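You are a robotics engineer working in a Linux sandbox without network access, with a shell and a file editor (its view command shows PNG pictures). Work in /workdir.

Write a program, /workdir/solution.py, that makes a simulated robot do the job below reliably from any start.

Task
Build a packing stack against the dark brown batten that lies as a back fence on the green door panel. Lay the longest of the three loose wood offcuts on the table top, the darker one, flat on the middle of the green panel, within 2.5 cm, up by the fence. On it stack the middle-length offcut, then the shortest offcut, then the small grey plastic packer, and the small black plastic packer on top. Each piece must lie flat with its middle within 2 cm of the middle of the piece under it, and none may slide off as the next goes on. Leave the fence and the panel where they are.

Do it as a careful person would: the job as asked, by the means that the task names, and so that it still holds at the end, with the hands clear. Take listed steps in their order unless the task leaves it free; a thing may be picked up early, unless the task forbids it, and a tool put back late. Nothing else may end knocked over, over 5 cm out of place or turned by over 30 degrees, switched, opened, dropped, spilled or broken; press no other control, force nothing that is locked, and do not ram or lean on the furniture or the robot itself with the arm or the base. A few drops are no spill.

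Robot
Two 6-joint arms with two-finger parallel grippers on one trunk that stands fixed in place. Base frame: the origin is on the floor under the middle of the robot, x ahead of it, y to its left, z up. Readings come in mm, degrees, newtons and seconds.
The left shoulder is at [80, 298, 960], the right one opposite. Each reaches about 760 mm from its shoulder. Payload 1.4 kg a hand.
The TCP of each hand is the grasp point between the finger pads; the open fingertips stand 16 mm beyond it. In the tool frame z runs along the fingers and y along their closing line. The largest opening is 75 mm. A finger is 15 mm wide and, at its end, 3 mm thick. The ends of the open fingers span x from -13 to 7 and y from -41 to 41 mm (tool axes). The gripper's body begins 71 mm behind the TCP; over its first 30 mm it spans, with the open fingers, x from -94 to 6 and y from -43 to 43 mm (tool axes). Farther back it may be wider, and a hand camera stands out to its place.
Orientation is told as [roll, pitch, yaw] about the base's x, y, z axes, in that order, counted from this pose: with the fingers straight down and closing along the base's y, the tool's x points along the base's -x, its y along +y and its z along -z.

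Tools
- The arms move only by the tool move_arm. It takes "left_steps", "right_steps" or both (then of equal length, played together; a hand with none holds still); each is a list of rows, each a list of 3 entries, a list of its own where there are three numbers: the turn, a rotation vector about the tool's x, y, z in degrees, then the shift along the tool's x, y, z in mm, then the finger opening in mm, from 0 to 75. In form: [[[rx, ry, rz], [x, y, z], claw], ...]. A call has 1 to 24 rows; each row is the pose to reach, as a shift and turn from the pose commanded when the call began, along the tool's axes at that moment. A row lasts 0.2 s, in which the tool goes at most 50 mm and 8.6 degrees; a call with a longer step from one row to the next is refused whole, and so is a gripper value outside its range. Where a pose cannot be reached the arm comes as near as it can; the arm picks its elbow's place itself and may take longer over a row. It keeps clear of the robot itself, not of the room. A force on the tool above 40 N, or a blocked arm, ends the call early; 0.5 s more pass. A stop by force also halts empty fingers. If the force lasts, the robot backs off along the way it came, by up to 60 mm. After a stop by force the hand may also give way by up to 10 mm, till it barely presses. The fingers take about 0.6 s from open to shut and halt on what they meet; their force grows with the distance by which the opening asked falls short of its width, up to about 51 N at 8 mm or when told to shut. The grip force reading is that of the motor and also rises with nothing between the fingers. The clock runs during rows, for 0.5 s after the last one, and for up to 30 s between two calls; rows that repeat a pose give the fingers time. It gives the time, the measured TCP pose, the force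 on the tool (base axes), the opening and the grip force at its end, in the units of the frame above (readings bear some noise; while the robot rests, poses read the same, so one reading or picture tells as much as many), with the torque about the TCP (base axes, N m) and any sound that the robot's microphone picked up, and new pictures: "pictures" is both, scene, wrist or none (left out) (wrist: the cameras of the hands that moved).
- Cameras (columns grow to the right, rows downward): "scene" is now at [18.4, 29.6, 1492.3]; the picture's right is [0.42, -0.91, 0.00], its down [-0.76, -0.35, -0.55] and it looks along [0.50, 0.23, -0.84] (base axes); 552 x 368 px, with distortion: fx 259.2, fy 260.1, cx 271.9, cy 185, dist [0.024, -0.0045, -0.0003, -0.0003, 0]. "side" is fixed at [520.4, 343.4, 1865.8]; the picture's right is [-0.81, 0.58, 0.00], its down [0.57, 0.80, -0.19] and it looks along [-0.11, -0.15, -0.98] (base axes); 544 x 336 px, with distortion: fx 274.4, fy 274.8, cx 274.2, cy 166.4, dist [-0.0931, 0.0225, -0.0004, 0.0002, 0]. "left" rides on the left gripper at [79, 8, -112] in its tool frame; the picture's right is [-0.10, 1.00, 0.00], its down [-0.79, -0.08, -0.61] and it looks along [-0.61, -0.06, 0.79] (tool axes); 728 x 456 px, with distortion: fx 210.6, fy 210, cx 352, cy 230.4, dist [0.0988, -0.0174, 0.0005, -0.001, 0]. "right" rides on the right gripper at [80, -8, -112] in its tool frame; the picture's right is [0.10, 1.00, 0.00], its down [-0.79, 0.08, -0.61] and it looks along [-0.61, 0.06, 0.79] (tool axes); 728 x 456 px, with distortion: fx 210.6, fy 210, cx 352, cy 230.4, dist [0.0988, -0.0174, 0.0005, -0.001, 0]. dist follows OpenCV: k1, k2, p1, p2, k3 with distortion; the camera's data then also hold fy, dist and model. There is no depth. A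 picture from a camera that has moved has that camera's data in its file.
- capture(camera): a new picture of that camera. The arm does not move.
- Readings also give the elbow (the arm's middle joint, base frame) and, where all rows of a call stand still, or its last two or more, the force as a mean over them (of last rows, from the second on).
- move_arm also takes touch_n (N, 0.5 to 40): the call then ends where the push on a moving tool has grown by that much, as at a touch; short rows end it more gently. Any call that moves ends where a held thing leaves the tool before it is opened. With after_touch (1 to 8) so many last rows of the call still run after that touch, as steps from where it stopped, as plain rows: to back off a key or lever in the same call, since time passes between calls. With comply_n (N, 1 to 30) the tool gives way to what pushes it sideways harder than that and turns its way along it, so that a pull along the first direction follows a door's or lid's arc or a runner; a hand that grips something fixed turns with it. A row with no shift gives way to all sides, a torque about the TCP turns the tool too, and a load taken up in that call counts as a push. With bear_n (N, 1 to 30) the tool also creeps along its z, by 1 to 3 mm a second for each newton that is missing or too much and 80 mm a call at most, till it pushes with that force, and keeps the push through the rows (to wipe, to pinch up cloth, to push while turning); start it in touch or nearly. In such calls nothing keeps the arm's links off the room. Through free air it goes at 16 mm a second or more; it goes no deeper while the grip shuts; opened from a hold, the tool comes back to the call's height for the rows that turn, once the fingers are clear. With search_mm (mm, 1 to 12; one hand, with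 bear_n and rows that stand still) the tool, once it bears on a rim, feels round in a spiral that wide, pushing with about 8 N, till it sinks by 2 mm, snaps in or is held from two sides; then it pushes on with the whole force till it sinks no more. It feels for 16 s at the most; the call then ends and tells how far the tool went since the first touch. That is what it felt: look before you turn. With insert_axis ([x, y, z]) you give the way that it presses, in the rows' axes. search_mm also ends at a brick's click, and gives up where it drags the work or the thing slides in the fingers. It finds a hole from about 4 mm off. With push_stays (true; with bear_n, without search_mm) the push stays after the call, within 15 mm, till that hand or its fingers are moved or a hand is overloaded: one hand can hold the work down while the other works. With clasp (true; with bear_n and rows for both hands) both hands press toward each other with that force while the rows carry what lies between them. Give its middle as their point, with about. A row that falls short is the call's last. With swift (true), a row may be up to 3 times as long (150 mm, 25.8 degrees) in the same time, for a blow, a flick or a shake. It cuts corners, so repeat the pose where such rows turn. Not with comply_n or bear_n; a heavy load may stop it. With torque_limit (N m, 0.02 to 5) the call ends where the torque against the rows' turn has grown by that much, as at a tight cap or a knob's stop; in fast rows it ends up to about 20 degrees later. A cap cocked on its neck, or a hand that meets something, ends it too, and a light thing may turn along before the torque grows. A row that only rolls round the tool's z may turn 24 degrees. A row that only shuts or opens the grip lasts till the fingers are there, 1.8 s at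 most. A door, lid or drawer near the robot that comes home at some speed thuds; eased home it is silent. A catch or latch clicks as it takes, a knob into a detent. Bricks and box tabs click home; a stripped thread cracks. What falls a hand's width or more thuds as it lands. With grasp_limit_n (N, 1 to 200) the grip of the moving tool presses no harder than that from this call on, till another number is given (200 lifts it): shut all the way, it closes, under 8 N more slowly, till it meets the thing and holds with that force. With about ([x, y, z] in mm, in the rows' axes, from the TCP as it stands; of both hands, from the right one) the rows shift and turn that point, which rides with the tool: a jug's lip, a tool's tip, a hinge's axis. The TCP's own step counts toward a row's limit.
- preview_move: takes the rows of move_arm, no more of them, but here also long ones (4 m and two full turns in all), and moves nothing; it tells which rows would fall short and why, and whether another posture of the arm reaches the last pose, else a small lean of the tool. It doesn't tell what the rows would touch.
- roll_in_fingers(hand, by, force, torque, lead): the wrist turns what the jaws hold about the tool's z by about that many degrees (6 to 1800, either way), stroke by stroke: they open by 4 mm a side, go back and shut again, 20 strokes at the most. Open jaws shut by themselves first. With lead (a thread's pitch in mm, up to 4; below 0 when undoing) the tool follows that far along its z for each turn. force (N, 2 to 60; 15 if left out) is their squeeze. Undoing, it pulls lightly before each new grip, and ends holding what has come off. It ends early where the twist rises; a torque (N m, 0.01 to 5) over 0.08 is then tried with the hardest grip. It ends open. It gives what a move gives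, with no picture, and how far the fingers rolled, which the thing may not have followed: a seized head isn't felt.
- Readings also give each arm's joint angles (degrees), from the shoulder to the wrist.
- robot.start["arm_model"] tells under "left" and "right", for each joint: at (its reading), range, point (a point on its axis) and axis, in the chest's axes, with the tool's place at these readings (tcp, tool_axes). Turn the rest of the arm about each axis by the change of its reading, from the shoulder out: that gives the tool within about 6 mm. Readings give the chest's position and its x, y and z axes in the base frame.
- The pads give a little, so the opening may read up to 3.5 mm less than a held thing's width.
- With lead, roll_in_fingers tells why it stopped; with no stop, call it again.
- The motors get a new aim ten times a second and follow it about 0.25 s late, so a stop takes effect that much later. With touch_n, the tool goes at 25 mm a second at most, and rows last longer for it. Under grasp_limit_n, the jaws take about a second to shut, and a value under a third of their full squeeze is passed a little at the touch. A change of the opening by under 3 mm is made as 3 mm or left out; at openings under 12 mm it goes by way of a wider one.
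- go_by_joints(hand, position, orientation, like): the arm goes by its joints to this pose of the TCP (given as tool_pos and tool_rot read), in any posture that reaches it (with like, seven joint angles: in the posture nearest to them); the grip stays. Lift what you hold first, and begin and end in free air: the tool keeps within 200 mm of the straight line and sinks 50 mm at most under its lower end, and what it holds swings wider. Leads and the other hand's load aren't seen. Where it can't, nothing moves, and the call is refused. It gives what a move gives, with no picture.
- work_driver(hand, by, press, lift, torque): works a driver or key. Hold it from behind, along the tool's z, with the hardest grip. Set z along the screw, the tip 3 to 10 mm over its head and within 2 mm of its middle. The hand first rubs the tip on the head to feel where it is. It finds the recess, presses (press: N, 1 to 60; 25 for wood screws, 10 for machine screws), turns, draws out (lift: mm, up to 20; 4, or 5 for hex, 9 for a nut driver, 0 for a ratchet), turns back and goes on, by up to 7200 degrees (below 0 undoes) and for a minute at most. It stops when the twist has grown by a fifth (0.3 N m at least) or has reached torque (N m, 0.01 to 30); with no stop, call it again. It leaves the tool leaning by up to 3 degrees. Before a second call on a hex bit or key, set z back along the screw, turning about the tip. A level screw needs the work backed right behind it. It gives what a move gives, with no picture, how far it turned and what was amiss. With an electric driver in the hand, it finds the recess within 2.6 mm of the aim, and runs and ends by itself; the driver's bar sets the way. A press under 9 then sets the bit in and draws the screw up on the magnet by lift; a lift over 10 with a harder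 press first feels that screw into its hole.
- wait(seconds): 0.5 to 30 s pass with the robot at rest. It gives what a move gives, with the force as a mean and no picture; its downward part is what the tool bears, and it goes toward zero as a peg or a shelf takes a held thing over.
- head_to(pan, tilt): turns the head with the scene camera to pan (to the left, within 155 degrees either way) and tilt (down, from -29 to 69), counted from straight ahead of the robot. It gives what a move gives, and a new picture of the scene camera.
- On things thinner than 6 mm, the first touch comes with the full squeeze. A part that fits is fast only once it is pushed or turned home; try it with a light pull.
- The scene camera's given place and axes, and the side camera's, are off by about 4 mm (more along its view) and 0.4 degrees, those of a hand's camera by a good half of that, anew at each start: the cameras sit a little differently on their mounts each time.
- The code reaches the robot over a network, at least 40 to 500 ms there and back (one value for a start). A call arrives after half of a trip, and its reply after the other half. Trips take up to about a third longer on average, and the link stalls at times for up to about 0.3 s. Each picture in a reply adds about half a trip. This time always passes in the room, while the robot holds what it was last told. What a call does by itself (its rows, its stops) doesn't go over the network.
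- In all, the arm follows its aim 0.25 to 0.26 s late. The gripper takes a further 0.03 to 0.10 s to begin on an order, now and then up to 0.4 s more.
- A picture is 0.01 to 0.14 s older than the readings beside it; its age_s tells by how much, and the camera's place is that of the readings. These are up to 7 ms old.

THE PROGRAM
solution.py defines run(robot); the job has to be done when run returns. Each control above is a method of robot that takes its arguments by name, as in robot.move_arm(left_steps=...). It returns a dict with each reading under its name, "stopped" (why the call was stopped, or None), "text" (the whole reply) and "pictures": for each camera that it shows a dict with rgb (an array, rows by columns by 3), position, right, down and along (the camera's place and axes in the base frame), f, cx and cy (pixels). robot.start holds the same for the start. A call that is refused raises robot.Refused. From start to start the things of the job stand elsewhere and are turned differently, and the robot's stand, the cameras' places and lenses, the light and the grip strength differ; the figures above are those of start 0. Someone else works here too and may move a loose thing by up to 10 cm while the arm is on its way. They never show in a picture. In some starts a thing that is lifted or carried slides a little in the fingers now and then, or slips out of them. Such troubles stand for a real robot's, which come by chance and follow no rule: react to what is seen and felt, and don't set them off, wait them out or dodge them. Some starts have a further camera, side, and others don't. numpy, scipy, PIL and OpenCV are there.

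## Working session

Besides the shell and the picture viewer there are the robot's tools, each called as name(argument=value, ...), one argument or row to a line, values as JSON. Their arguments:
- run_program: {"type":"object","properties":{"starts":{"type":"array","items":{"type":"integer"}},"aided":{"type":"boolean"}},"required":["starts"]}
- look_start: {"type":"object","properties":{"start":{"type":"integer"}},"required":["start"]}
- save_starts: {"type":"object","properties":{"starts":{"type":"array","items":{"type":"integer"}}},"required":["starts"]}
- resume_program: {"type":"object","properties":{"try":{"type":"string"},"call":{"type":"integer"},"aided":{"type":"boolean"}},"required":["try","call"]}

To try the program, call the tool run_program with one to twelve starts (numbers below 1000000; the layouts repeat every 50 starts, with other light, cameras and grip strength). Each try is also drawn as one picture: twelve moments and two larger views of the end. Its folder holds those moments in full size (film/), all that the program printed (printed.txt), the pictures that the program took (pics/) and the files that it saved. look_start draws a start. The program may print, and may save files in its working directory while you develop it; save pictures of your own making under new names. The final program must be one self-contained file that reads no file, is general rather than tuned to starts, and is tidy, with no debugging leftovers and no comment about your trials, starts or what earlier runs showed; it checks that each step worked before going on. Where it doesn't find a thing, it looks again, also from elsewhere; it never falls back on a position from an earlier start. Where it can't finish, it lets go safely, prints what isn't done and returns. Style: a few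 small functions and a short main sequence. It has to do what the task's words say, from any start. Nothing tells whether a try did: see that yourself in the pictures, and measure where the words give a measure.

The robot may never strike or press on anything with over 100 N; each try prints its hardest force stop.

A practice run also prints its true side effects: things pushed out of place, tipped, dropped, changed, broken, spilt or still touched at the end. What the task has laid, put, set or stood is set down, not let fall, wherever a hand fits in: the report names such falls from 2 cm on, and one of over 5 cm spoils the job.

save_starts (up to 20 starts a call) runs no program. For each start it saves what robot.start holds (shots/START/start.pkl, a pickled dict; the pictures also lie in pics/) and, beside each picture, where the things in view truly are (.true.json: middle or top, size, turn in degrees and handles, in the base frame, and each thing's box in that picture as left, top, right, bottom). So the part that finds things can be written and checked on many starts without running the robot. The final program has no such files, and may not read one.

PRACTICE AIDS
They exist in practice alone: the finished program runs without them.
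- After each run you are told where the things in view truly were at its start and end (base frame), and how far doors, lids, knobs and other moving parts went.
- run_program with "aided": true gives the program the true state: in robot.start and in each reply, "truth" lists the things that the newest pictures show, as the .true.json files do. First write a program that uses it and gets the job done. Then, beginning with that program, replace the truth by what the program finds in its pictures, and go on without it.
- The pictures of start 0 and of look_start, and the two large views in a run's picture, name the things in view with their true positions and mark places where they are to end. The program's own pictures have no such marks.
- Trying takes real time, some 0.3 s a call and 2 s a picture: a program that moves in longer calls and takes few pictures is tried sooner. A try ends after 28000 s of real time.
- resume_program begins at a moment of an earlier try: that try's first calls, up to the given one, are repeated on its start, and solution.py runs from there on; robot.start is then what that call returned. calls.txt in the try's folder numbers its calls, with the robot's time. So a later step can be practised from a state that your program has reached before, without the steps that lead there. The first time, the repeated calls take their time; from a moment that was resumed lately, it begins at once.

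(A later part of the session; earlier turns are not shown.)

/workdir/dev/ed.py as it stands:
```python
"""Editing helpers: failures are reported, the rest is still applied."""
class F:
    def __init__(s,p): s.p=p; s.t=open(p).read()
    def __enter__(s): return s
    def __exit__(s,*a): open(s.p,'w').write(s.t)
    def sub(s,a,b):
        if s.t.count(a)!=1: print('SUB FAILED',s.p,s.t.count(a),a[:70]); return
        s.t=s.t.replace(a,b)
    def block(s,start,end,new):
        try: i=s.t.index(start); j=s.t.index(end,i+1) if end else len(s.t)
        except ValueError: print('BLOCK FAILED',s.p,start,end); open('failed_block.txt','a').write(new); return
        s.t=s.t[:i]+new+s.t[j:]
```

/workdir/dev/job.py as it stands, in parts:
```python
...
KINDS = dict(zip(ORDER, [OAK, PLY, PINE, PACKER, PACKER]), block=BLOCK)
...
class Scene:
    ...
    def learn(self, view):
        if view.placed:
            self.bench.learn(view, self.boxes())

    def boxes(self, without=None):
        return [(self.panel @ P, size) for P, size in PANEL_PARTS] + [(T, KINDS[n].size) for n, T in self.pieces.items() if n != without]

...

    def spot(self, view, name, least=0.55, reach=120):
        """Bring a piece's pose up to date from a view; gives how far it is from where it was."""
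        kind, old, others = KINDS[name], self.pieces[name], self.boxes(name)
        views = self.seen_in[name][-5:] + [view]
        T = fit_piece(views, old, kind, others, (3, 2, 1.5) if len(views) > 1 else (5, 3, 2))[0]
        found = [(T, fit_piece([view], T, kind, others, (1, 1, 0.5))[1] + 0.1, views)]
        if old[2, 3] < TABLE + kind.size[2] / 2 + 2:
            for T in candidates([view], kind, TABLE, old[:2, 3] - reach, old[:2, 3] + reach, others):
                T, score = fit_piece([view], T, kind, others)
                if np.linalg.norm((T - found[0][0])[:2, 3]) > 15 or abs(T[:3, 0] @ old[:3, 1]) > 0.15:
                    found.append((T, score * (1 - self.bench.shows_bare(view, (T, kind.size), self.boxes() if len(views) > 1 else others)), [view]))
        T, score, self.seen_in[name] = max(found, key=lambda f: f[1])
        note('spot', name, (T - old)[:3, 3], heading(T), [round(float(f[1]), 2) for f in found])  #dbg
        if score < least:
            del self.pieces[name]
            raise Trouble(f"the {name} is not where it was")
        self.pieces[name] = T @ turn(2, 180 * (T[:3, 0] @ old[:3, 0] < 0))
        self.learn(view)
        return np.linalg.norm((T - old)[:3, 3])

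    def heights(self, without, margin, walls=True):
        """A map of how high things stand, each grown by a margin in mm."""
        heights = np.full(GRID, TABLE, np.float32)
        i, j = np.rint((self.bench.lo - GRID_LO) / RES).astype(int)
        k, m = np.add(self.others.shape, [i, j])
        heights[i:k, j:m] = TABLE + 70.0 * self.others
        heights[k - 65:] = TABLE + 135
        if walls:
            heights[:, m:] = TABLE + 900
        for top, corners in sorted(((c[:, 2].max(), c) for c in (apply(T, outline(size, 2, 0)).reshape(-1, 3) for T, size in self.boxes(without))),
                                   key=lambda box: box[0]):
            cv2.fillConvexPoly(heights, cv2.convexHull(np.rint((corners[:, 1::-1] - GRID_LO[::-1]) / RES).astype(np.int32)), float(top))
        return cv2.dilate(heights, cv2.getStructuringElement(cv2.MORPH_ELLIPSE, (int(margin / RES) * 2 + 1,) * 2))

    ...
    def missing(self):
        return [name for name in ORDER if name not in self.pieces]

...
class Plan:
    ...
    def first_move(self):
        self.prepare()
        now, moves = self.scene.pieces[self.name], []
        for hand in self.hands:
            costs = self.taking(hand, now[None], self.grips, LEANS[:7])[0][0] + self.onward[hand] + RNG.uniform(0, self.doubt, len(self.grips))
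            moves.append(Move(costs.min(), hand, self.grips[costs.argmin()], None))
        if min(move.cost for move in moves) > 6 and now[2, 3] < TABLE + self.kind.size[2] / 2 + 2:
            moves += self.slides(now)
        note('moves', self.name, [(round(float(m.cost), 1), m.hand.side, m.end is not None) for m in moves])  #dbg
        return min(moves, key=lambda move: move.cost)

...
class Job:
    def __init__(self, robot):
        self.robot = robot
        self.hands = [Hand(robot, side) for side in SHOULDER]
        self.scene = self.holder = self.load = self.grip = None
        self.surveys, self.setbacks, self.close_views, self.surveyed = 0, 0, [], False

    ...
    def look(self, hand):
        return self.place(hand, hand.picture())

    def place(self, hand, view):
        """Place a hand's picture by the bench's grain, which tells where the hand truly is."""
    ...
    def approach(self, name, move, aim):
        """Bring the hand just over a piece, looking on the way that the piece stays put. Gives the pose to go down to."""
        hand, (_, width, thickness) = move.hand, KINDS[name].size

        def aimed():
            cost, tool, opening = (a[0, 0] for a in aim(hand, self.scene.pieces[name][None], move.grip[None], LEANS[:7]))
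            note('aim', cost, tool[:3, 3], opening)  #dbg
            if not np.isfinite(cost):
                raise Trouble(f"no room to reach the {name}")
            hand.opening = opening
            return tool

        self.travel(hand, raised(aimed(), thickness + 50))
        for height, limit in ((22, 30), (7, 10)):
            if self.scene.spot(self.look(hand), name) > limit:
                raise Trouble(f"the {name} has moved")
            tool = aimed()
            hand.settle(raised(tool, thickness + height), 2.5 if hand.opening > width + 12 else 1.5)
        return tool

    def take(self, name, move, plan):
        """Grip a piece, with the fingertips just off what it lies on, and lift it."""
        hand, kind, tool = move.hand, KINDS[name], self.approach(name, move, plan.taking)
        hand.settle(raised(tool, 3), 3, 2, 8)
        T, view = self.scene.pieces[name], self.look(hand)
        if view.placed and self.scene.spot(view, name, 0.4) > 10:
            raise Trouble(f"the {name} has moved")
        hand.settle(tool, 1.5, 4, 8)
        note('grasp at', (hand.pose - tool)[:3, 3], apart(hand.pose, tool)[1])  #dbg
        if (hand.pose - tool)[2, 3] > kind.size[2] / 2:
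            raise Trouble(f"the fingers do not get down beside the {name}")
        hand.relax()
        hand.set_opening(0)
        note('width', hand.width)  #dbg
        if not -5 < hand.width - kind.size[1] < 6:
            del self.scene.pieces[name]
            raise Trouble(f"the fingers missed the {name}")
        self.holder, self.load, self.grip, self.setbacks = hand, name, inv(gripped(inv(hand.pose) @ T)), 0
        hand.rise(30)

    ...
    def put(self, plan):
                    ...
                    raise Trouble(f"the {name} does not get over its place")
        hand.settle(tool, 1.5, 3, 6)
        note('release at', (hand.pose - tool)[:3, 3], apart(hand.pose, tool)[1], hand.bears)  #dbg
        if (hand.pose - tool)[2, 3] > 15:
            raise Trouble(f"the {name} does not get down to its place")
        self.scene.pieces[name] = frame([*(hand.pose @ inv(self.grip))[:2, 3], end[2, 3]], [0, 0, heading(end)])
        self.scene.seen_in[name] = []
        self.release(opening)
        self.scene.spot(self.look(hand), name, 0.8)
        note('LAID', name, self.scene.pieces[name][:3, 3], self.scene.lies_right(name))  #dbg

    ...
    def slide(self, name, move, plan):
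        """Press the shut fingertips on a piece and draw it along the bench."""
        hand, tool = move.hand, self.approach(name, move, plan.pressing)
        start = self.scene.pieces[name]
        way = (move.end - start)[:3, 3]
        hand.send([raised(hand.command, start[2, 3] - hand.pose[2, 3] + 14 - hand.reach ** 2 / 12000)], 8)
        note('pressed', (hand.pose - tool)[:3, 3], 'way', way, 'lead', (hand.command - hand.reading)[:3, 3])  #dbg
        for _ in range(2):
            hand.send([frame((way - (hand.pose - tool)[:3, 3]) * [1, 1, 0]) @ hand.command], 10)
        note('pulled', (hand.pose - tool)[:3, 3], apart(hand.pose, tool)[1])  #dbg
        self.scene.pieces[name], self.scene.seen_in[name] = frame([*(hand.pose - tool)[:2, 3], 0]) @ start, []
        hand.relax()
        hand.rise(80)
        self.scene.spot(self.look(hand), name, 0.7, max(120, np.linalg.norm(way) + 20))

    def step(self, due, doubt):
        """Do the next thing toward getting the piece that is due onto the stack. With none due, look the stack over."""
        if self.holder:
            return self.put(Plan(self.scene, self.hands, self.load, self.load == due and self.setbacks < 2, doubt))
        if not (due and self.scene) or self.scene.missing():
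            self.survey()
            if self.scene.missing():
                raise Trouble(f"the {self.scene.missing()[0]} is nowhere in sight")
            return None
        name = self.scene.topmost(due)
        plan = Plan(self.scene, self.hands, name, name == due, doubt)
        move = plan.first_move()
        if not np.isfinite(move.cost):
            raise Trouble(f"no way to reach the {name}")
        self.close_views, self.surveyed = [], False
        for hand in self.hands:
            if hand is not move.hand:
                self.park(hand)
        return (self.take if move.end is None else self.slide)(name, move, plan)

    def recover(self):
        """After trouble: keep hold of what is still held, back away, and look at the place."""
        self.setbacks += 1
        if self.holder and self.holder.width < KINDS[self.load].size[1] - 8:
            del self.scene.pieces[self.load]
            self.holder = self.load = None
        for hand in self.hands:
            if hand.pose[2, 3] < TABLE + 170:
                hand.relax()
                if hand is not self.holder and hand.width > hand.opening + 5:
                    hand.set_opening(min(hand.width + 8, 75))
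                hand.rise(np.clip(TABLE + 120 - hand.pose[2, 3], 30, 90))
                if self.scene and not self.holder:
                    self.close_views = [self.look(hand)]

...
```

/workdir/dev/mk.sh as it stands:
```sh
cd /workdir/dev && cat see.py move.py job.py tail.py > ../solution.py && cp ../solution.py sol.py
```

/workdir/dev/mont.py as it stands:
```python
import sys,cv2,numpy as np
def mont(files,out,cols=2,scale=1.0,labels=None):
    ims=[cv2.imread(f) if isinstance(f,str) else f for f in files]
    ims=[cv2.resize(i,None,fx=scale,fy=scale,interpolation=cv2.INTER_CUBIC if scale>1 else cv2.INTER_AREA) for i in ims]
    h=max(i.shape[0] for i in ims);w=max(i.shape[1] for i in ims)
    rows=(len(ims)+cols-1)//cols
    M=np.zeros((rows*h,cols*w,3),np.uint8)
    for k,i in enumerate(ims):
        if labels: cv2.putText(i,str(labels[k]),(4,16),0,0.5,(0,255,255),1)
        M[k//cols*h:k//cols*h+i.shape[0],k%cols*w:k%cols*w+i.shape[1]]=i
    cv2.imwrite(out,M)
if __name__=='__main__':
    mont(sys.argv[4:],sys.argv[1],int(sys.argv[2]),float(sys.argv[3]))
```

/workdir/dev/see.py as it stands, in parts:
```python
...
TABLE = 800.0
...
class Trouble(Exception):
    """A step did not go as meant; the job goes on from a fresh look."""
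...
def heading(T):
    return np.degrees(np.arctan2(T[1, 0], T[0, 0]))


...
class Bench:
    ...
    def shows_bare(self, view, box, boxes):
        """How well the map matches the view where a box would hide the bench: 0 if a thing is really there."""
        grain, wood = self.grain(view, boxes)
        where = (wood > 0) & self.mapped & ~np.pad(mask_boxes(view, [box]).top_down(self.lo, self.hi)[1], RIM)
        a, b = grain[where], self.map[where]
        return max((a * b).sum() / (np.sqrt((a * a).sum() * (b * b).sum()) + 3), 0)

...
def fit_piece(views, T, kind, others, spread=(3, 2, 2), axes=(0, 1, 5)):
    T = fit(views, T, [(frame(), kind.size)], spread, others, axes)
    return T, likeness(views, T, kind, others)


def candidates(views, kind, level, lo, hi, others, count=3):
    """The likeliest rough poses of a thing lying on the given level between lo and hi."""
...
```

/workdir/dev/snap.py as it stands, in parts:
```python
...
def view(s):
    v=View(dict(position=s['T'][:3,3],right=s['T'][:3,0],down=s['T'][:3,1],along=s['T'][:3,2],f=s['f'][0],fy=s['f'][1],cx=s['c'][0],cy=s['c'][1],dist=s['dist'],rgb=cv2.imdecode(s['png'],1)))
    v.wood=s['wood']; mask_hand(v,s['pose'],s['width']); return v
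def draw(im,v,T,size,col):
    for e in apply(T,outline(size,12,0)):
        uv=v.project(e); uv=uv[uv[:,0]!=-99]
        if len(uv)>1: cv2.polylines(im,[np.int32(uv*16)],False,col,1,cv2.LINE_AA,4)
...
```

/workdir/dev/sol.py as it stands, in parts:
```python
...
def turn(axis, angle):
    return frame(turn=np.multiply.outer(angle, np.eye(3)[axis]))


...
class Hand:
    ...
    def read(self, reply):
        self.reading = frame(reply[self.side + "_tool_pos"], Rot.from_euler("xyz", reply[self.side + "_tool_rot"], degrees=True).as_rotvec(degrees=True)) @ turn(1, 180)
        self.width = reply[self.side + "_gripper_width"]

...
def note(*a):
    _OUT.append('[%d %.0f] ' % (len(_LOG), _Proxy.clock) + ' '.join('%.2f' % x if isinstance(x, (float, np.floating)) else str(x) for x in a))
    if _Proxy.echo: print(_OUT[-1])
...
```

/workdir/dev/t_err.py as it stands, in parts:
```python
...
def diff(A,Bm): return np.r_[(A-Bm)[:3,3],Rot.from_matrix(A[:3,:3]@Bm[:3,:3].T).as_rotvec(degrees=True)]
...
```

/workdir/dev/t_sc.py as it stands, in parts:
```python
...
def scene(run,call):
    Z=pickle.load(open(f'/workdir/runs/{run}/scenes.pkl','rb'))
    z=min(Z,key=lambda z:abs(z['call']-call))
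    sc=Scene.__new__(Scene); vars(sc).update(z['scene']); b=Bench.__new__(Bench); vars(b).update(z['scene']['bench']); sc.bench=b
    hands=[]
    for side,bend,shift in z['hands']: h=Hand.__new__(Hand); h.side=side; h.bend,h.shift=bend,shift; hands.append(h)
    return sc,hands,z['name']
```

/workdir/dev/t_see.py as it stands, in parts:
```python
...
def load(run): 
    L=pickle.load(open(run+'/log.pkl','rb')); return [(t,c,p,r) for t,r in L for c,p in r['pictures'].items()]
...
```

```bash
cd /workdir/dev; python3 - <<'E'
from ed import F
with F('job.py') as s:
    s.block('    def spot(self','    def heights(','''    def spot(self, view, name, least, limit=np.inf, reach=120):
        """Bring a piece's pose up to date from a view. It has to show with the least likeness, within the limit of where it was."""
        kind, old, others = KINDS[name], self.pieces[name], self.boxes(name)
        views = self.seen_in[name][-5:] + [view]
        T = fit_piece(views, old, kind, others, (3, 2, 1.5) if len(views) > 1 else (5, 3, 2))[0]
        found = [(T, fit_piece([view], T, kind, others, (1, 1, 0.5))[1], views)]
        if self.on_bench(name):
            for T in candidates([view], kind, TABLE, old[:2, 3] - reach, old[:2, 3] + reach, others):
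                T, score = fit_piece([view], T, kind, others)
                if np.linalg.norm((T - found[0][0])[:2, 3]) > 15 or abs(T[:3, 0] @ old[:3, 1]) > 0.15:
                    score *= 1 - self.bench.shows_bare(view, (T, kind.size), self.boxes() if len(views) > 1 else others)
                    found.append((T, score - 0.2, [view]))
        T, score, self.seen_in[name] = max(found, key=lambda f: f[1])
        note('spot', name, (T - old)[:3, 3], heading(T), [round(float(f[1]), 2) for f in found])  #dbg
        if score < least or np.linalg.norm((T - old)[:3, 3]) > limit:
            raise Trouble(f"the {name} is not where it should be")
        self.pieces[name] = T @ turn(2, 180 * (T[:3, 0] @ old[:3, 0] < 0))
        self.learn(view)

    def on_bench(self, name):
        return self.pieces[name][2, 3] < TABLE + KINDS[name].size[2] / 2 + 2

''')
    s.sub("if min(move.cost for move in moves) > 6 and now[2, 3] < TABLE + self.kind.size[2] / 2 + 2:","if min(move.cost for move in moves) > 6 and self.scene.on_bench(self.name):")
    s.sub('''        for height, limit in ((22, 30), (7, 10)):
            if self.scene.spot(self.look(hand), name) > limit:
                raise Trouble(f"the {name} has moved")
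''','''        for height in (22, 7):
            self.scene.spot(self.look(hand), name, 0.45, 14)
''')
    s.sub('''        if view.placed and self.scene.spot(view, name, 0.4) > 10:
            raise Trouble(f"the {name} has moved")
''','''        if view.placed:
            self.scene.spot(view, name, 0.25, 10)
''')
    s.sub('''            del self.scene.pieces[name]
            raise Trouble(f"the fingers missed''','''            raise Trouble(f"the fingers missed''')
    s.sub("self.scene.spot(self.look(hand), name, 0.8)","self.scene.spot(self.look(hand), name, 0.65, 30)")
    s.sub("self.scene.spot(self.look(hand), name, 0.7, max(120, np.linalg.norm(way) + 20))","self.scene.spot(self.look(hand), name, 0.8, reach=max(120, np.linalg.norm(way) + 20))")
    s.sub("self.scene = self.holder = self.load = self.grip = None","self.scene = self.holder = self.load = self.grip = self.handled = None")
    s.sub('''        if not (due and self.scene) or self.scene.missing():
''','''        self.handled = None
        if not (due and self.scene) or self.scene.missing():
''')
    s.sub("        self.close_views, self.surveyed = [], False\n","        self.handled, self.close_views, self.surveyed = name, [], False\n")
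    s.sub('''        """After trouble: keep hold of what is still held, back away, and look at the place."""''','''        """After trouble: keep hold of what is still held, or else forget where the piece was; back away and look at the place."""''')
    s.sub('''            del self.scene.pieces[self.load]
            self.holder = self.load = None
''','''            self.holder = self.load = None
        if self.handled and not self.holder:
            self.scene.pieces.pop(self.handled, None)
''')
E
sh mk.sh; python3 -c "import sol"
```

```text
(no output)
```

run_program(
  starts=[8,28,29,30,31,32,33,34,69,58,76,70],
  aided=true,
)

```text
start 8: the program ran to its end; ended at 484 s after 204 calls; force stops 0; side effects: none; picture: runs/016_start8/film.png
truly, at the start (base frame, mm): oak offcut middle [344.0, 304.0, 809.0], turned -90.0 degrees; small door middle [396.0, -55.0, 808.0], turned 80.0 degrees; plywood offcut middle [438.0, 211.0, 809.0], turned -90.0 degrees; pine offcut middle [296.0, -298.0, 809.0], turned -90.0 degrees; packer middle [511.0, -457.0, 805.0], turned -90.0 degrees; packer middle [719.0, -402.0, 805.0], turned -90.0 degrees; second old screw head middle [354.0, 54.0, 851.0], turned to -0.0 degrees (shut 0.0, open 360.0); first old screw head middle [318.0, -143.0, 851.0], turned to -0.0 degrees (shut 0.0, open 360.0); old batten middle [336.0, -44.0, 833.0], turned 80.0 degrees; sanding block middle [400.0, -553.0, 815.0], turned -160.0 degrees
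truly, at the end (base frame, mm): oak offcut middle [391.0, -55.0, 825.0], turned 79.0 degrees; small door middle [396.0, -55.0, 808.0], turned 80.0 degrees; plywood offcut middle [392.0, -54.0, 844.0], turned 79.0 degrees; pine offcut middle [390.0, -54.0, 863.0], turned -101.0 degrees; packer middle [389.0, -57.0, 878.0], turned 79.0 degrees; packer middle [388.0, -57.0, 888.0], turned -102.0 degrees
truly, parts that move: second old screw head turns from 0 (shut) to 360 (open) degrees: -0 at the start, -0 to -0 on the way, -0 at the end; first old screw head turns from 0 (shut) to 360 (open) degrees: -0 at the start, -0 to -0 on the way, -0 at the end
The stack is built.

start 28: the program ran to its end; ended at 379 s after 184 calls; force stops 0; side effects: none; picture: runs/016_start28/film.png
truly, at the start (base frame, mm): oak offcut middle [331.0, 357.0, 809.0], turned -90.0 degrees; small door middle [415.0, -32.0, 808.0], turned -5.0 degrees; plywood offcut middle [429.0, 258.0, 809.0], turned -90.0 degrees; pine offcut middle [334.0, -304.0, 809.0], turned -90.0 degrees; packer middle [404.0, -206.0, 805.0], turned -90.0 degrees; packer middle [501.0, -369.0, 805.0], turned -90.0 degrees; first old screw head middle [320.0, 37.0, 851.0], turned to -0.0 degrees (shut 0.0, open 360.0); old batten middle [420.0, 29.0, 833.0], turned -5.0 degrees; sanding block middle [296.0, -460.0, 815.0], turned -160.0 degrees; pot of worktop oil middle [650.0, 0.0, 833.0], turned -90.0 degrees; paint pot middle [680.0, 220.0, 833.0], turned -90.0 degrees
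truly, at the end (base frame, mm): oak offcut middle [414.0, -27.0, 825.0], turned 175.0 degrees; small door middle [415.0, -32.0, 808.0], turned -5.0 degrees; plywood offcut middle [412.0, -27.0, 844.0], turned 175.0 degrees; pine offcut middle [412.0, -27.0, 863.0], turned 175.0 degrees; packer middle [414.0, -25.0, 878.0], turned 175.0 degrees; packer middle [415.0, -25.0, 888.0], turned 174.0 degrees; sanding block middle [296.0, -460.0, 815.0], turned -160.0 degrees
truly, parts that move: first old screw head turns from 0 (shut) to 360 (open) degrees: -0 at the start, -0 to -0 on the way, -0 at the end; second old screw head turns from 0 (shut) to 360 (open) degrees: -0 at the start, -0 to -0 on the way, -0 at the end
The stack is built.

start 29: the program ran to its end; ended at 589 s after 251 calls; force stops 0; side effects: none; picture: runs/016_start29/film.png
truly, at the start (base frame, mm): oak offcut middle [560.0, 425.0, 809.0], turned -90.0 degrees; small door middle [444.0, 36.0, 808.0], turned -172.0 degrees; plywood offcut middle [667.0, 317.0, 809.0], turned -90.0 degrees; pine offcut middle [486.0, -221.0, 809.0], turned -90.0 degrees; packer middle [575.0, -137.0, 805.0], turned -90.0 degrees; packer middle [711.0, -285.0, 805.0], turned -90.0 degrees; second old screw head middle [353.0, -38.0, 851.0], turned to 0.0 degrees (shut 0.0, open 360.0); old batten middle [452.0, -25.0, 833.0], turned -172.0 degrees; sanding block middle [450.0, -379.0, 815.0], turned -160.0 degrees
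truly, at the end (base frame, mm): oak offcut middle [444.0, 33.0, 825.0], turned 8.0 degrees; small door middle [444.0, 36.0, 808.0], turned -172.0 degrees; plywood offcut middle [455.0, 38.0, 844.0], turned -172.0 degrees; pine offcut middle [453.0, 37.0, 863.0], turned -172.0 degrees; packer middle [453.0, 37.0, 878.0], turned -171.0 degrees; packer middle [451.0, 38.0, 888.0], turned -171.0 degrees; sanding block middle [450.0, -379.0, 815.0], turned -160.0 degrees
truly, parts that move: second old screw head turns from 0 (shut) to 360 (open) degrees: 0 at the start, 0 to 0 on the way, 0 at the end; first old screw head turns from 0 (shut) to 360 (open) degrees: 0 at the start, 0 to 0 on the way, 0 at the end
the middle offcut is not where it should be
The stack is built.

start 30: the program ran to its end; ended at 371 s after 187 calls; force stops 0; side effects: none; picture: runs/016_start30/film.png
truly, at the start (base frame, mm): oak offcut middle [422.0, 439.0, 809.0], turned -90.0 degrees; small door middle [510.0, 66.0, 808.0], turned 95.0 degrees; plywood offcut middle [549.0, 395.0, 809.0], turned -90.0 degrees; pine offcut middle [351.0, -46.0, 809.0], turned -90.0 degrees; packer middle [478.0, -170.0, 805.0], turned -90.0 degrees; packer middle [563.0, -257.0, 805.0], turned -90.0 degrees; second old screw head middle [441.0, 161.0, 851.0], turned to -0.0 degrees (shut 0.0, open 360.0); first old screw head middle [457.0, -39.0, 851.0], turned to -0.0 degrees (shut 0.0, open 360.0); old batten middle [449.0, 61.0, 833.0], turned 95.0 degrees; sanding block middle [400.0, -350.0, 815.0], turned -160.0 degrees
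truly, at the end (base frame, mm): oak offcut middle [505.0, 65.0, 825.0], turned 96.0 degrees; small door middle [510.0, 66.0, 808.0], turned 95.0 degrees; plywood offcut middle [505.0, 64.0, 844.0], turned 96.0 degrees; pine offcut middle [505.0, 66.0, 863.0], turned -83.0 degrees; packer middle [502.0, 66.0, 878.0], turned -83.0 degrees; packer middle [499.0, 67.0, 888.0], turned -84.0 degrees; sanding block middle [400.0, -350.0, 815.0], turned -160.0 degrees; second old screw head middle [440.0, 161.0, 851.0], turned to -0.0 degrees (shut 0.0, open 360.0)
truly, parts that move: second old screw head turns from 0 (shut) to 360 (open) degrees: -0 at the start, -0 to -0 on the way, -0 at the end; first old screw head turns from 0 (shut) to 360 (open) degrees: -0 at the start, -0 to -0 on the way, -0 at the end
The stack is built.

start 31: the program ran to its end; ended at 730 s after 302 calls; force stops 0; side effects: none; picture: runs/016_start31/film.png
truly, at the start (base frame, mm): oak offcut middle [452.0, 386.0, 809.0], turned -90.0 degrees; small door middle [409.0, 22.0, 808.0], turned -29.0 degrees; plywood offcut middle [586.0, 358.0, 809.0], turned -90.0 degrees; pine offcut middle [300.0, -217.0, 809.0], turned -90.0 degrees; packer middle [492.0, -363.0, 805.0], turned -90.0 degrees; packer middle [577.0, -342.0, 805.0], turned -90.0 degrees; old batten middle [439.0, 75.0, 833.0], turned -29.0 degrees; first old screw head middle [351.0, 124.0, 851.0], turned to -0.0 degrees (shut 0.0, open 360.0); sanding block middle [400.0, -465.0, 815.0], turned -160.0 degrees; pot of worktop oil middle [700.0, -50.0, 833.0], turned -90.0 degrees
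truly, at the end (base frame, mm): oak offcut middle [411.0, 24.0, 825.0], turned 151.0 degrees; small door middle [409.0, 22.0, 808.0], turned -29.0 degrees; plywood offcut middle [407.0, 26.0, 844.0], turned -28.0 degrees; pine offcut middle [401.0, 29.0, 863.0], turned -28.0 degrees; packer middle [401.0, 28.0, 878.0], turned -28.0 degrees; packer middle [401.0, 30.0, 888.0], turned -28.0 degrees
truly, parts that move: first old screw head turns from 0 (shut) to 360 (open) degrees: -0 at the start, -0 to -0 on the way, 0 at the end; second old screw head turns from 0 (shut) to 360 (open) degrees: -0 at the start, -0 to -0 on the way, 0 at the end
the left arm stopped: stopped in row 22 (left hand): the held thing left the tool; the commanded pose is now the measured one
the right arm stopped: stopped in row 5 (right hand): the held thing left the tool; the commanded pose is now the measured one
the right arm stopped: stopped in row 17 (right hand): the held thing left the tool; the commanded pose is now the measured one
The stack is built.

start 32: the program ran to its end; ended at 542 s after 225 calls; force stops 0; side effects: none; picture: runs/016_start32/film.png
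truly, at the start (base frame, mm): oak offcut middle [371.0, 397.0, 809.0], turned -90.0 degrees; small door middle [475.0, -21.0, 808.0], turned -14.0 degrees; plywood offcut middle [466.0, 305.0, 809.0], turned -90.0 degrees; pine offcut middle [404.0, -261.0, 809.0], turned -90.0 degrees; packer middle [348.0, -233.0, 805.0], turned -90.0 degrees; packer middle [626.0, -232.0, 805.0], turned -90.0 degrees; first old screw head middle [393.0, 62.0, 851.0], turned to 0.0 degrees (shut 0.0, open 360.0); old batten middle [490.0, 38.0, 833.0], turned -14.0 degrees; sanding block middle [392.0, -460.0, 815.0], turned -160.0 degrees
truly, at the end (base frame, mm): oak offcut middle [476.0, -17.0, 825.0], turned 166.0 degrees; small door middle [475.0, -21.0, 808.0], turned -14.0 degrees; plywood offcut middle [475.0, -17.0, 844.0], turned 166.0 degrees; pine offcut middle [471.0, -17.0, 863.0], turned 165.0 degrees; packer middle [470.0, -16.0, 878.0], turned 166.0 degrees; packer middle [470.0, -16.0, 888.0], turned 165.0 degrees; sanding block middle [392.0, -460.0, 815.0], turned -160.0 degrees
truly, parts that move: first old screw head turns from 0 (shut) to 360 (open) degrees: 0 at the start, 0 to 0 on the way, 0 at the end; second old screw head turns from 0 (shut) to 360 (open) degrees: 0 at the start, 0 to 0 on the way, 0 at the end
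the grey packer is not where it should be
The stack is built.

start 33: the program ran to its end; ended at 445 s after 229 calls; force stops 0; side effects: none; picture: runs/016_start33/film.png
truly, at the start (base frame, mm): oak offcut middle [510.0, 401.0, 809.0], turned -90.0 degrees; small door middle [470.0, 134.0, 808.0], turned 177.0 degrees; plywood offcut middle [586.0, 370.0, 809.0], turned -90.0 degrees; pine offcut middle [438.0, -138.0, 809.0], turned -90.0 degrees; packer middle [538.0, -168.0, 805.0], turned -90.0 degrees; packer middle [606.0, -69.0, 805.0], turned -90.0 degrees; second old screw head middle [367.0, 77.0, 851.0], turned to 0.0 degrees (shut 0.0, open 360.0); old batten middle [467.0, 73.0, 833.0], turned 177.0 degrees; sanding block middle [400.0, -355.0, 815.0], turned -160.0 degrees
truly, at the end (base frame, mm): oak offcut middle [469.0, 131.0, 825.0], turned 177.0 degrees; small door middle [470.0, 134.0, 808.0], turned 177.0 degrees; plywood offcut middle [469.0, 131.0, 844.0], turned -3.0 degrees; pine offcut middle [468.0, 133.0, 863.0], turned -2.0 degrees; packer middle [465.0, 131.0, 878.0], turned 177.0 degrees; packer middle [464.0, 131.0, 888.0], turned -2.0 degrees; sanding block middle [400.0, -355.0, 815.0], turned -160.0 degrees
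truly, parts that move: second old screw head turns from 0 (shut) to 360 (open) degrees: 0 at the start, 0 to 0 on the way, -0 at the end; first old screw head turns from 0 (shut) to 360 (open) degrees: 0 at the start, 0 to 0 on the way, -0 at the end
The stack is built.

start 34: the program ran to its end; ended at 376 s after 184 calls; force stops 0; side effects: none; picture: runs/016_start34/film.png
truly, at the start (base frame, mm): oak offcut middle [396.0, 415.0, 809.0], turned -90.0 degrees; small door middle [400.0, 45.0, 808.0], turned -22.0 degrees; plywood offcut middle [563.0, 295.0, 809.0], turned -90.0 degrees; pine offcut middle [307.0, -177.0, 809.0], turned -90.0 degrees; packer middle [399.0, -267.0, 805.0], turned -90.0 degrees; packer middle [577.0, -317.0, 805.0], turned -90.0 degrees; first old screw head middle [330.0, 139.0, 851.0], turned to 0.0 degrees (shut 0.0, open 360.0); old batten middle [423.0, 101.0, 833.0], turned -22.0 degrees; paint pot middle [680.0, 170.0, 833.0], turned -90.0 degrees; sanding block middle [350.0, -449.0, 815.0], turned -160.0 degrees; pot of worktop oil middle [650.0, -50.0, 833.0], turned -90.0 degrees
truly, at the end (base frame, mm): oak offcut middle [401.0, 48.0, 825.0], turned 158.0 degrees; small door middle [400.0, 45.0, 808.0], turned -22.0 degrees; plywood offcut middle [398.0, 49.0, 844.0], turned 158.0 degrees; pine offcut middle [395.0, 48.0, 863.0], turned -23.0 degrees; packer middle [397.0, 47.0, 878.0], turned 157.0 degrees; packer middle [398.0, 44.0, 888.0], turned -23.0 degrees; sanding block middle [350.0, -449.0, 815.0], turned -160.0 degrees
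truly, parts that move: first old screw head turns from 0 (shut) to 360 (open) degrees: 0 at the start, 0 to 0 on the way, 0 at the end; second old screw head turns from 0 (shut) to 360 (open) degrees: 0 at the start, 0 to 0 on the way, 0 at the end
The stack is built.

start 69: the program ran to its end; ended at 670 s after 343 calls; force stops 0; side effects: none; picture: runs/016_start69/film.png
truly, at the start (base frame, mm): oak offcut middle [554.0, 216.0, 809.0], turned -90.0 degrees; small door middle [643.0, -26.0, 808.0], turned 13.0 degrees; plywood offcut middle [700.0, 335.0, 809.0], turned -90.0 degrees; pine offcut middle [515.0, -300.0, 809.0], turned -90.0 degrees; packer middle [703.0, -367.0, 805.0], turned -90.0 degrees; packer middle [778.0, -312.0, 805.0], turned -90.0 degrees; old batten middle [629.0, 33.0, 833.0], turned 13.0 degrees
truly, at the end (base frame, mm): oak offcut middle [643.0, -23.0, 825.0], turned 13.0 degrees; small door middle [643.0, -26.0, 808.0], turned 13.0 degrees; plywood offcut middle [646.0, -26.0, 844.0], turned 14.0 degrees; pine offcut middle [642.0, -26.0, 863.0], turned -167.0 degrees; packer middle [645.0, -24.0, 878.0], turned 14.0 degrees; packer middle [649.0, -23.0, 888.0], turned 13.0 degrees
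truly, parts that move: first old screw head turns from 0 (shut) to 360 (open) degrees: 0 at the start, 0 to 0 on the way, 0 at the end; second old screw head turns from 0 (shut) to 360 (open) degrees: 0 at the start, 0 to 0 on the way, 0 at the end
the middle offcut is not where it should be
The stack is built.

start 58: the program ran to its end; ended at 408 s after 204 calls; force stops 0; side effects: none; picture: runs/016_start58/film.png
truly, at the start (base frame, mm): oak offcut middle [344.0, 304.0, 809.0], turned -90.0 degrees; small door middle [396.0, -55.0, 808.0], turned 80.0 degrees; plywood offcut middle [438.0, 211.0, 809.0], turned -90.0 degrees; pine offcut middle [296.0, -298.0, 809.0], turned -90.0 degrees; packer middle [511.0, -457.0, 805.0], turned -90.0 degrees; packer middle [719.0, -402.0, 805.0], turned -90.0 degrees; second old screw head middle [354.0, 54.0, 851.0], turned to -0.0 degrees (shut 0.0, open 360.0); first old screw head middle [318.0, -143.0, 851.0], turned to -0.0 degrees (shut 0.0, open 360.0); old batten middle [336.0, -44.0, 833.0], turned 80.0 degrees; sanding block middle [400.0, -553.0, 815.0], turned -160.0 degrees
truly, at the end (base frame, mm): oak offcut middle [391.0, -58.0, 825.0], turned 80.0 degrees; small door middle [396.0, -55.0, 808.0], turned 80.0 degrees; plywood offcut middle [392.0, -51.0, 844.0], turned 80.0 degrees; pine offcut middle [393.0, -38.0, 863.0], turned -100.0 degrees; packer middle [392.0, -40.0, 878.0], turned 80.0 degrees; packer middle [389.0, -38.0, 888.0], turned -101.0 degrees
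truly, parts that move: second old screw head turns from 0 (shut) to 360 (open) degrees: -0 at the start, -0 to -0 on the way, 0 at the end; first old screw head turns from 0 (shut) to 360 (open) degrees: -0 at the start, -0 to -0 on the way, 0 at the end
The stack is built.

start 76: the program ran to its end; ended at 561 s after 254 calls; force stops 0; side effects: none; picture: runs/016_start76/film.png
truly, at the start (base frame, mm): oak offcut middle [458.0, 238.0, 809.0], turned -90.0 degrees; small door middle [465.0, -93.0, 808.0], turned 2.0 degrees; plywood offcut middle [643.0, 269.0, 809.0], turned -90.0 degrees; pine offcut middle [385.0, -310.0, 809.0], turned -90.0 degrees; packer middle [634.0, -262.0, 805.0], turned -90.0 degrees; packer middle [560.0, -304.0, 805.0], turned -90.0 degrees; first old screw head middle [363.0, -35.0, 851.0], turned to -0.0 degrees (shut 0.0, open 360.0); old batten middle [463.0, -32.0, 833.0], turned 2.0 degrees; sanding block middle [419.0, -510.0, 815.0], turned -160.0 degrees
truly, at the end (base frame, mm): oak offcut middle [464.0, -90.0, 825.0], turned 1.0 degrees; small door middle [465.0, -93.0, 808.0], turned 2.0 degrees; plywood offcut middle [462.0, -88.0, 844.0], turned 2.0 degrees; pine offcut middle [457.0, -88.0, 863.0], turned 2.0 degrees; packer middle [457.0, -87.0, 878.0], turned 4.0 degrees; packer middle [458.0, -87.0, 888.0], turned -175.0 degrees
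truly, parts that move: first old screw head turns from 0 (shut) to 360 (open) degrees: -0 at the start, -0 to -0 on the way, 0 at the end; second old screw head turns from 0 (shut) to 360 (open) degrees: -0 at the start, -0 to -0 on the way, 0 at the end
the short offcut is not where it should be
The stack is built.

start 70: the program ran to its end; ended at 624 s after 262 calls; force stops 0; side effects: none; picture: runs/016_start70/film.png
truly, at the start (base frame, mm): oak offcut middle [455.0, 305.0, 809.0], turned -90.0 degrees; small door middle [473.0, -49.0, 808.0], turned 109.0 degrees; plywood offcut middle [530.0, 236.0, 809.0], turned -90.0 degrees; pine offcut middle [364.0, -331.0, 809.0], turned -90.0 degrees; packer middle [686.0, -257.0, 805.0], turned -90.0 degrees; packer middle [780.0, -256.0, 805.0], turned -90.0 degrees; first old screw head middle [449.0, -164.0, 851.0], turned to 0.0 degrees (shut 0.0, open 360.0); old batten middle [415.0, -69.0, 833.0], turned 109.0 degrees; second old screw head middle [382.0, 25.0, 851.0], turned to 0.0 degrees (shut 0.0, open 360.0); sanding block middle [499.0, -510.0, 815.0], turned -160.0 degrees
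truly, at the end (base frame, mm): oak offcut middle [469.0, -49.0, 825.0], turned -70.0 degrees; small door middle [473.0, -49.0, 808.0], turned 109.0 degrees; plywood offcut middle [469.0, -47.0, 844.0], turned -70.0 degrees; pine offcut middle [468.0, -41.0, 863.0], turned 109.0 degrees; packer middle [465.0, -41.0, 878.0], turned -71.0 degrees; packer middle [462.0, -42.0, 888.0], turned -71.0 degrees
truly, parts that move: first old screw head turns from 0 (shut) to 360 (open) degrees: 0 at the start, 0 to 0 on the way, 0 at the end; second old screw head turns from 0 (shut) to 360 (open) degrees: 0 at the start, 0 to 0 on the way, 0 at the end
the long offcut is not where it should be
The stack is built.
```

```bash
cd /workdir/dev; export OMP_NUM_THREADS=1 OPENBLAS_NUM_THREADS=1; python3 margins.py 016; cat > offs.py <<'E'
import sys,glob,re,pickle,numpy as np
np.set_printoptions(precision=0,suppress=True,linewidth=200)
rows=[]
for d in sorted(sum([glob.glob(f'/workdir/runs/{a}_*') for a in sys.argv[1:]],[])):
    S=pickle.load(open(d+'/snap.pkl','rb')); N=open(d+'/notes.txt').read()
    tr={}
    for s in S:
        for t in s['truth'] or []:
            if 'size' in t:
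                k=t['name'][:3]
                if k=='pac': k={878:'gre',888:'bla'}.get(round(t['centre'][2]),'x')
                tr[k]=t
    if 'bla' not in tr: continue
    yaw=np.radians(tr['sma']['yaw']); R=np.array([[np.cos(yaw),np.sin(yaw)],[-np.sin(yaw),np.cos(yaw)]])
    P=np.array([tr[k]['centre'][:2] for k in('sma','oak','ply','pin','gre','bla')]); true=np.diff(P,axis=0)@R.T; true[0,1]-=4
    s=S[-1]; names=["long offcut","middle offcut","short offcut","grey packer","black packer"]
    B=np.array([s['panel'][:2,3]]+[s['pieces'][n][:2,3] for n in names]); bel=np.diff(B,axis=0)@R.T; bel[0,1]-=4
    rows.append((d[14:],true,bel))
T=np.array([r[1] for r in rows]); B=np.array([r[2] for r in rows])
np.set_printoptions(precision=1)
print(len(rows),'rms true',np.sqrt((T**2).mean(0)).T.tolist().__repr__()[:0],np.sqrt((T**2).mean(0)).T,'max',abs(T).max(0).T,'rms err',np.sqrt(((T-B)**2).mean(0)).T,'max err',abs(T-B).max(0).T,sep='\n')
np.set_printoptions(precision=0)
for n,t,b in rows:
    if np.hypot(*t.T).max()>7.5: print(n,t[:,0],'believed',b[:,0])
E
python3 offs.py 014 015 016
```

```text
  8 blk 1.18/1.27 pcs 1.25 chk 1.90 spot 1.06 laid 1.08 look 0.60 shade [-1.1] gz -1.4..1.4 rz -0.6..0.5 T0 1081s
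 28 blk 1.17/1.10 pcs 1.01 chk 1.66 spot 0.97 laid 1.24 look 0.55 shade [-0.8] gz -1.0..1.0 rz -1.0..0.1 T0 992s
 29 blk 1.16/0.98 pcs 1.15 chk 1.57 spot 0.49 laid 1.01 look 0.50 shade [-1.5, 1.3] gz -2.9..0.5 rz -0.9..0.2 T1 1297s
 30 blk 1.22/1.10 pcs 1.10 chk 1.81 spot 0.85 laid 1.08 look 0.40 shade [-1.3] gz -0.9..1.1 rz -0.8..5.2 T0 940s
 31 blk 1.11/0.89 pcs 1.14 chk 1.06 spot 0.64 laid 1.10 look 0.56 shade [-1.0, 1.1, 1.4, 1.2] gz -1.3..0.3 rz -0.7..1.3 T3 1513s
 32 blk 1.21/1.01 pcs 1.16 chk 1.69 spot 0.96 laid 0.96 look 0.60 shade [-0.6, 1.1] gz -0.2..0.6 rz -0.7..0.9 T1 1234s
 33 blk 1.26/1.16 pcs 1.22 chk 1.85 spot 0.84 laid 1.27 look 0.50 shade [-2.2] gz -0.8..0.7 rz -0.8..0.3 T0 1076s
 34 blk 1.04/1.13 pcs 1.24 chk 1.65 spot 1.03 laid 1.10 look 0.62 shade [-1.1] gz -1.0..0.2 rz -1.2..4.7 T0 954s
 58 blk 1.11/1.08 pcs 1.04 chk 1.67 spot 0.81 laid 0.93 look 0.60 shade [-1.3] gz -1.3..0.6 rz -1.2..1.2 T0 1022s
 69 blk 1.07/0.94 pcs 1.22 chk 1.58 spot 0.43 laid 1.33 look 0.00 shade [-0.9, 1.3] gz -0.6..0.8 rz -0.9..5.0 T1 1426s
 70 blk 1.00/0.89 pcs 1.06 chk 1.34 spot 0.53 laid 1.10 look 0.51 shade [2.1, 1.1] gz -2.2..-0.0 rz -1.3..1.2 T1 1327s
 76 blk 1.06/1.00 pcs 1.28 chk 1.45 spot 0.25 laid 1.09 look 0.54 shade [0.8, 1.5] gz -0.2..1.1 rz -1.0..1.9 T1 1295s
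35
rms true

[[1.9 3.6 3.6 1.7 1.5]
 [1.4 1.5 1.3 1.4 1.8]]
max
[[ 7.1 11.6 13.   4.3  4.1]
 [ 4.1  3.7  3.   3.3  4. ]]
rms err
[[2.4 2.5 2.1 1.1 1.8]
 [0.6 0.6 0.9 1.3 1.3]]
max err
[[10.1  9.4  9.6  2.6  5.6]
 [ 1.1  1.4  3.8  3.5  4. ]]
014_start13 [ 1. -9.  0. -1. -1.] believed [-9.  0.  0. -0. -1.]
016_start29 [  0. -12.   2.   0.   2.] believed [  1. -12.   1.   1.   1.]
016_start58 [-4.  7. 13. -2.  1.] believed [ 3. 12.  3. -5.  0.]
```

```bash
cd /workdir/dev; export OMP_NUM_THREADS=1 OPENBLAS_NUM_THREADS=1; for r in 014_start13 016_start58 016_start29; do grep -E -B1 "LAID" /workdir/runs/$r/notes.txt | grep -v "^--" | head -6 | cut -c1-100; done;  grep -E "spot middle|destination|TROUBLE" /workdir/runs/016_start29/notes.txt | cut -c1-100 | head -16; python3 snap.py 016_start29 | grep ply; python3 - <<'E'
import re
from snap import *
ims=[]
for run,k in (('014_start13',0),('016_start58',0),('016_start58',1),('016_start58',2)):
    N=open(f'/workdir/runs/{run}/notes.txt').read()
    m=re.findall(r'\[(\d+) \d+\] LAID (\w+ \w+) \[([^\]]*)\]',N)[k]; c=int(m[0])
    s=next(s for s in load(run) if s['call']==c); v=view(s); im=v.rgb[...,::-1].copy()
    T=s['pieces'][m[1]].copy(); draw(im,v,T,KINDS[m[1]].size,(255,0,255)); T[:3,3]=[float(x) for x in m[2].split()]; draw(im,v,T,KINDS[m[1]].size,(0,255,0))
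    ims.append(im[:300,150:600])
mont(ims,'/workdir/v/a.png',2,1.6,[0,1,2,3])
E
```

```text
[48 126] spot long offcut [-9.1 -1.1  0. ] 4.50 [1.63]
[48 126] LAID long offcut [360.3  97.6 825.5] True
[80 176] spot middle offcut [0.9 1.1 0. ] 4.44 [2.07]
[80 176] LAID middle offcut [360.7  99.  844.5] True
[110 227] spot short offcut [-0.3  0.5  0. ] -175.26 [1.84]
[110 227] LAID short offcut [360.8  98.7 863.5] True
[46 120] spot long offcut [0.5 1.9 0. ] -99.59 [0.93]
[46 120] LAID long offcut [391.3 -39.7 825.5] True
[80 177] spot middle offcut [ 1.4 12.   0. ] -100.07 [0.97]
[80 177] LAID middle offcut [392.8 -27.6 844.5] True
[107 223] spot short offcut [-1.2  2.9  0. ] 80.24 [1.77]
[107 223] LAID short offcut [391.1 -23.9 863.5] True
[48 134] spot long offcut [-6.2 -2.   0. ] -172.44 [1.01]
[48 134] LAID long offcut [438.   31.8 825.5] True
[127 329] spot middle offcut [11.9  5.6  0. ] 8.15 [1.65]
[127 329] LAID middle offcut [455.   38.3 844.5] True
[158 391] spot short offcut [-0.8 -0.2  0. ] 8.31 [1.43]
[158 391] LAID short offcut [454.   37.7 863.5] True
[33 108] destination [444.7  33.4 825.5] -172.17
[51 145] spot middle offcut [83.6 14.9  0. ] 100.64 [0.32, 1.3, 0.27, -0.04]
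[51 145] TROUBLE the middle offcut is not where it should be
[73 236] spot middle offcut [0.3 0.  0. ] 100.18 [1.11, -0.14, -0.09]
[79 244] spot middle offcut [ 0.  -0.1  0. ] 100.13 [0.85, -0.16, -0.14, -0.16]
[89 263] spot middle offcut [-6.1 -1.5  0. ] 104.73 [0.81, -0.01, -0.12]
[92 274] spot middle offcut [ 0.4 -2.   0. ] 104.79 [1.01, -0.17, -0.16]
[94 278] spot middle offcut [ 2.2 -8.6  0. ] 104.83 [0.93, -0.19, -0.19]
[100 287] spot middle offcut [ 0.3 -1.5  0. ] 104.70 [0.49, -0.19, -0.19, -0.18]
[108 298] destination [444.1  32.1 844.5] 7.87
[127 329] spot middle offcut [11.9  5.6  0. ] 8.15 [1.65]
[143 365] destination [455.   38.3 863.5] 8.15
[174 422] destination [454.   37.7 878. ] 8.31
[221 512] destination [453.   38.2 888. ] 8.95
9  oak[560,425,809,-90,0] sma[444,36,808,-172,0] ply[667,317,809,-90,0] pin[486,-221,809,-90,0] pac[575,-137,805,-90,0] pac[711,-285,805,-90,0] old[452,-25,833,-172,0] san[450,-379,815,-160,0]
51  ply[748,330,809,-80,0]
89  ply[550,277,809,-75,0]
108  ply[547,277,834,-75,1]
111  ply[454,36,883,-171,2]
116  ply[455,32,864,-172,3]
127  oak[444,33,825,8,0] ply[455,38,844,-172,0]
```

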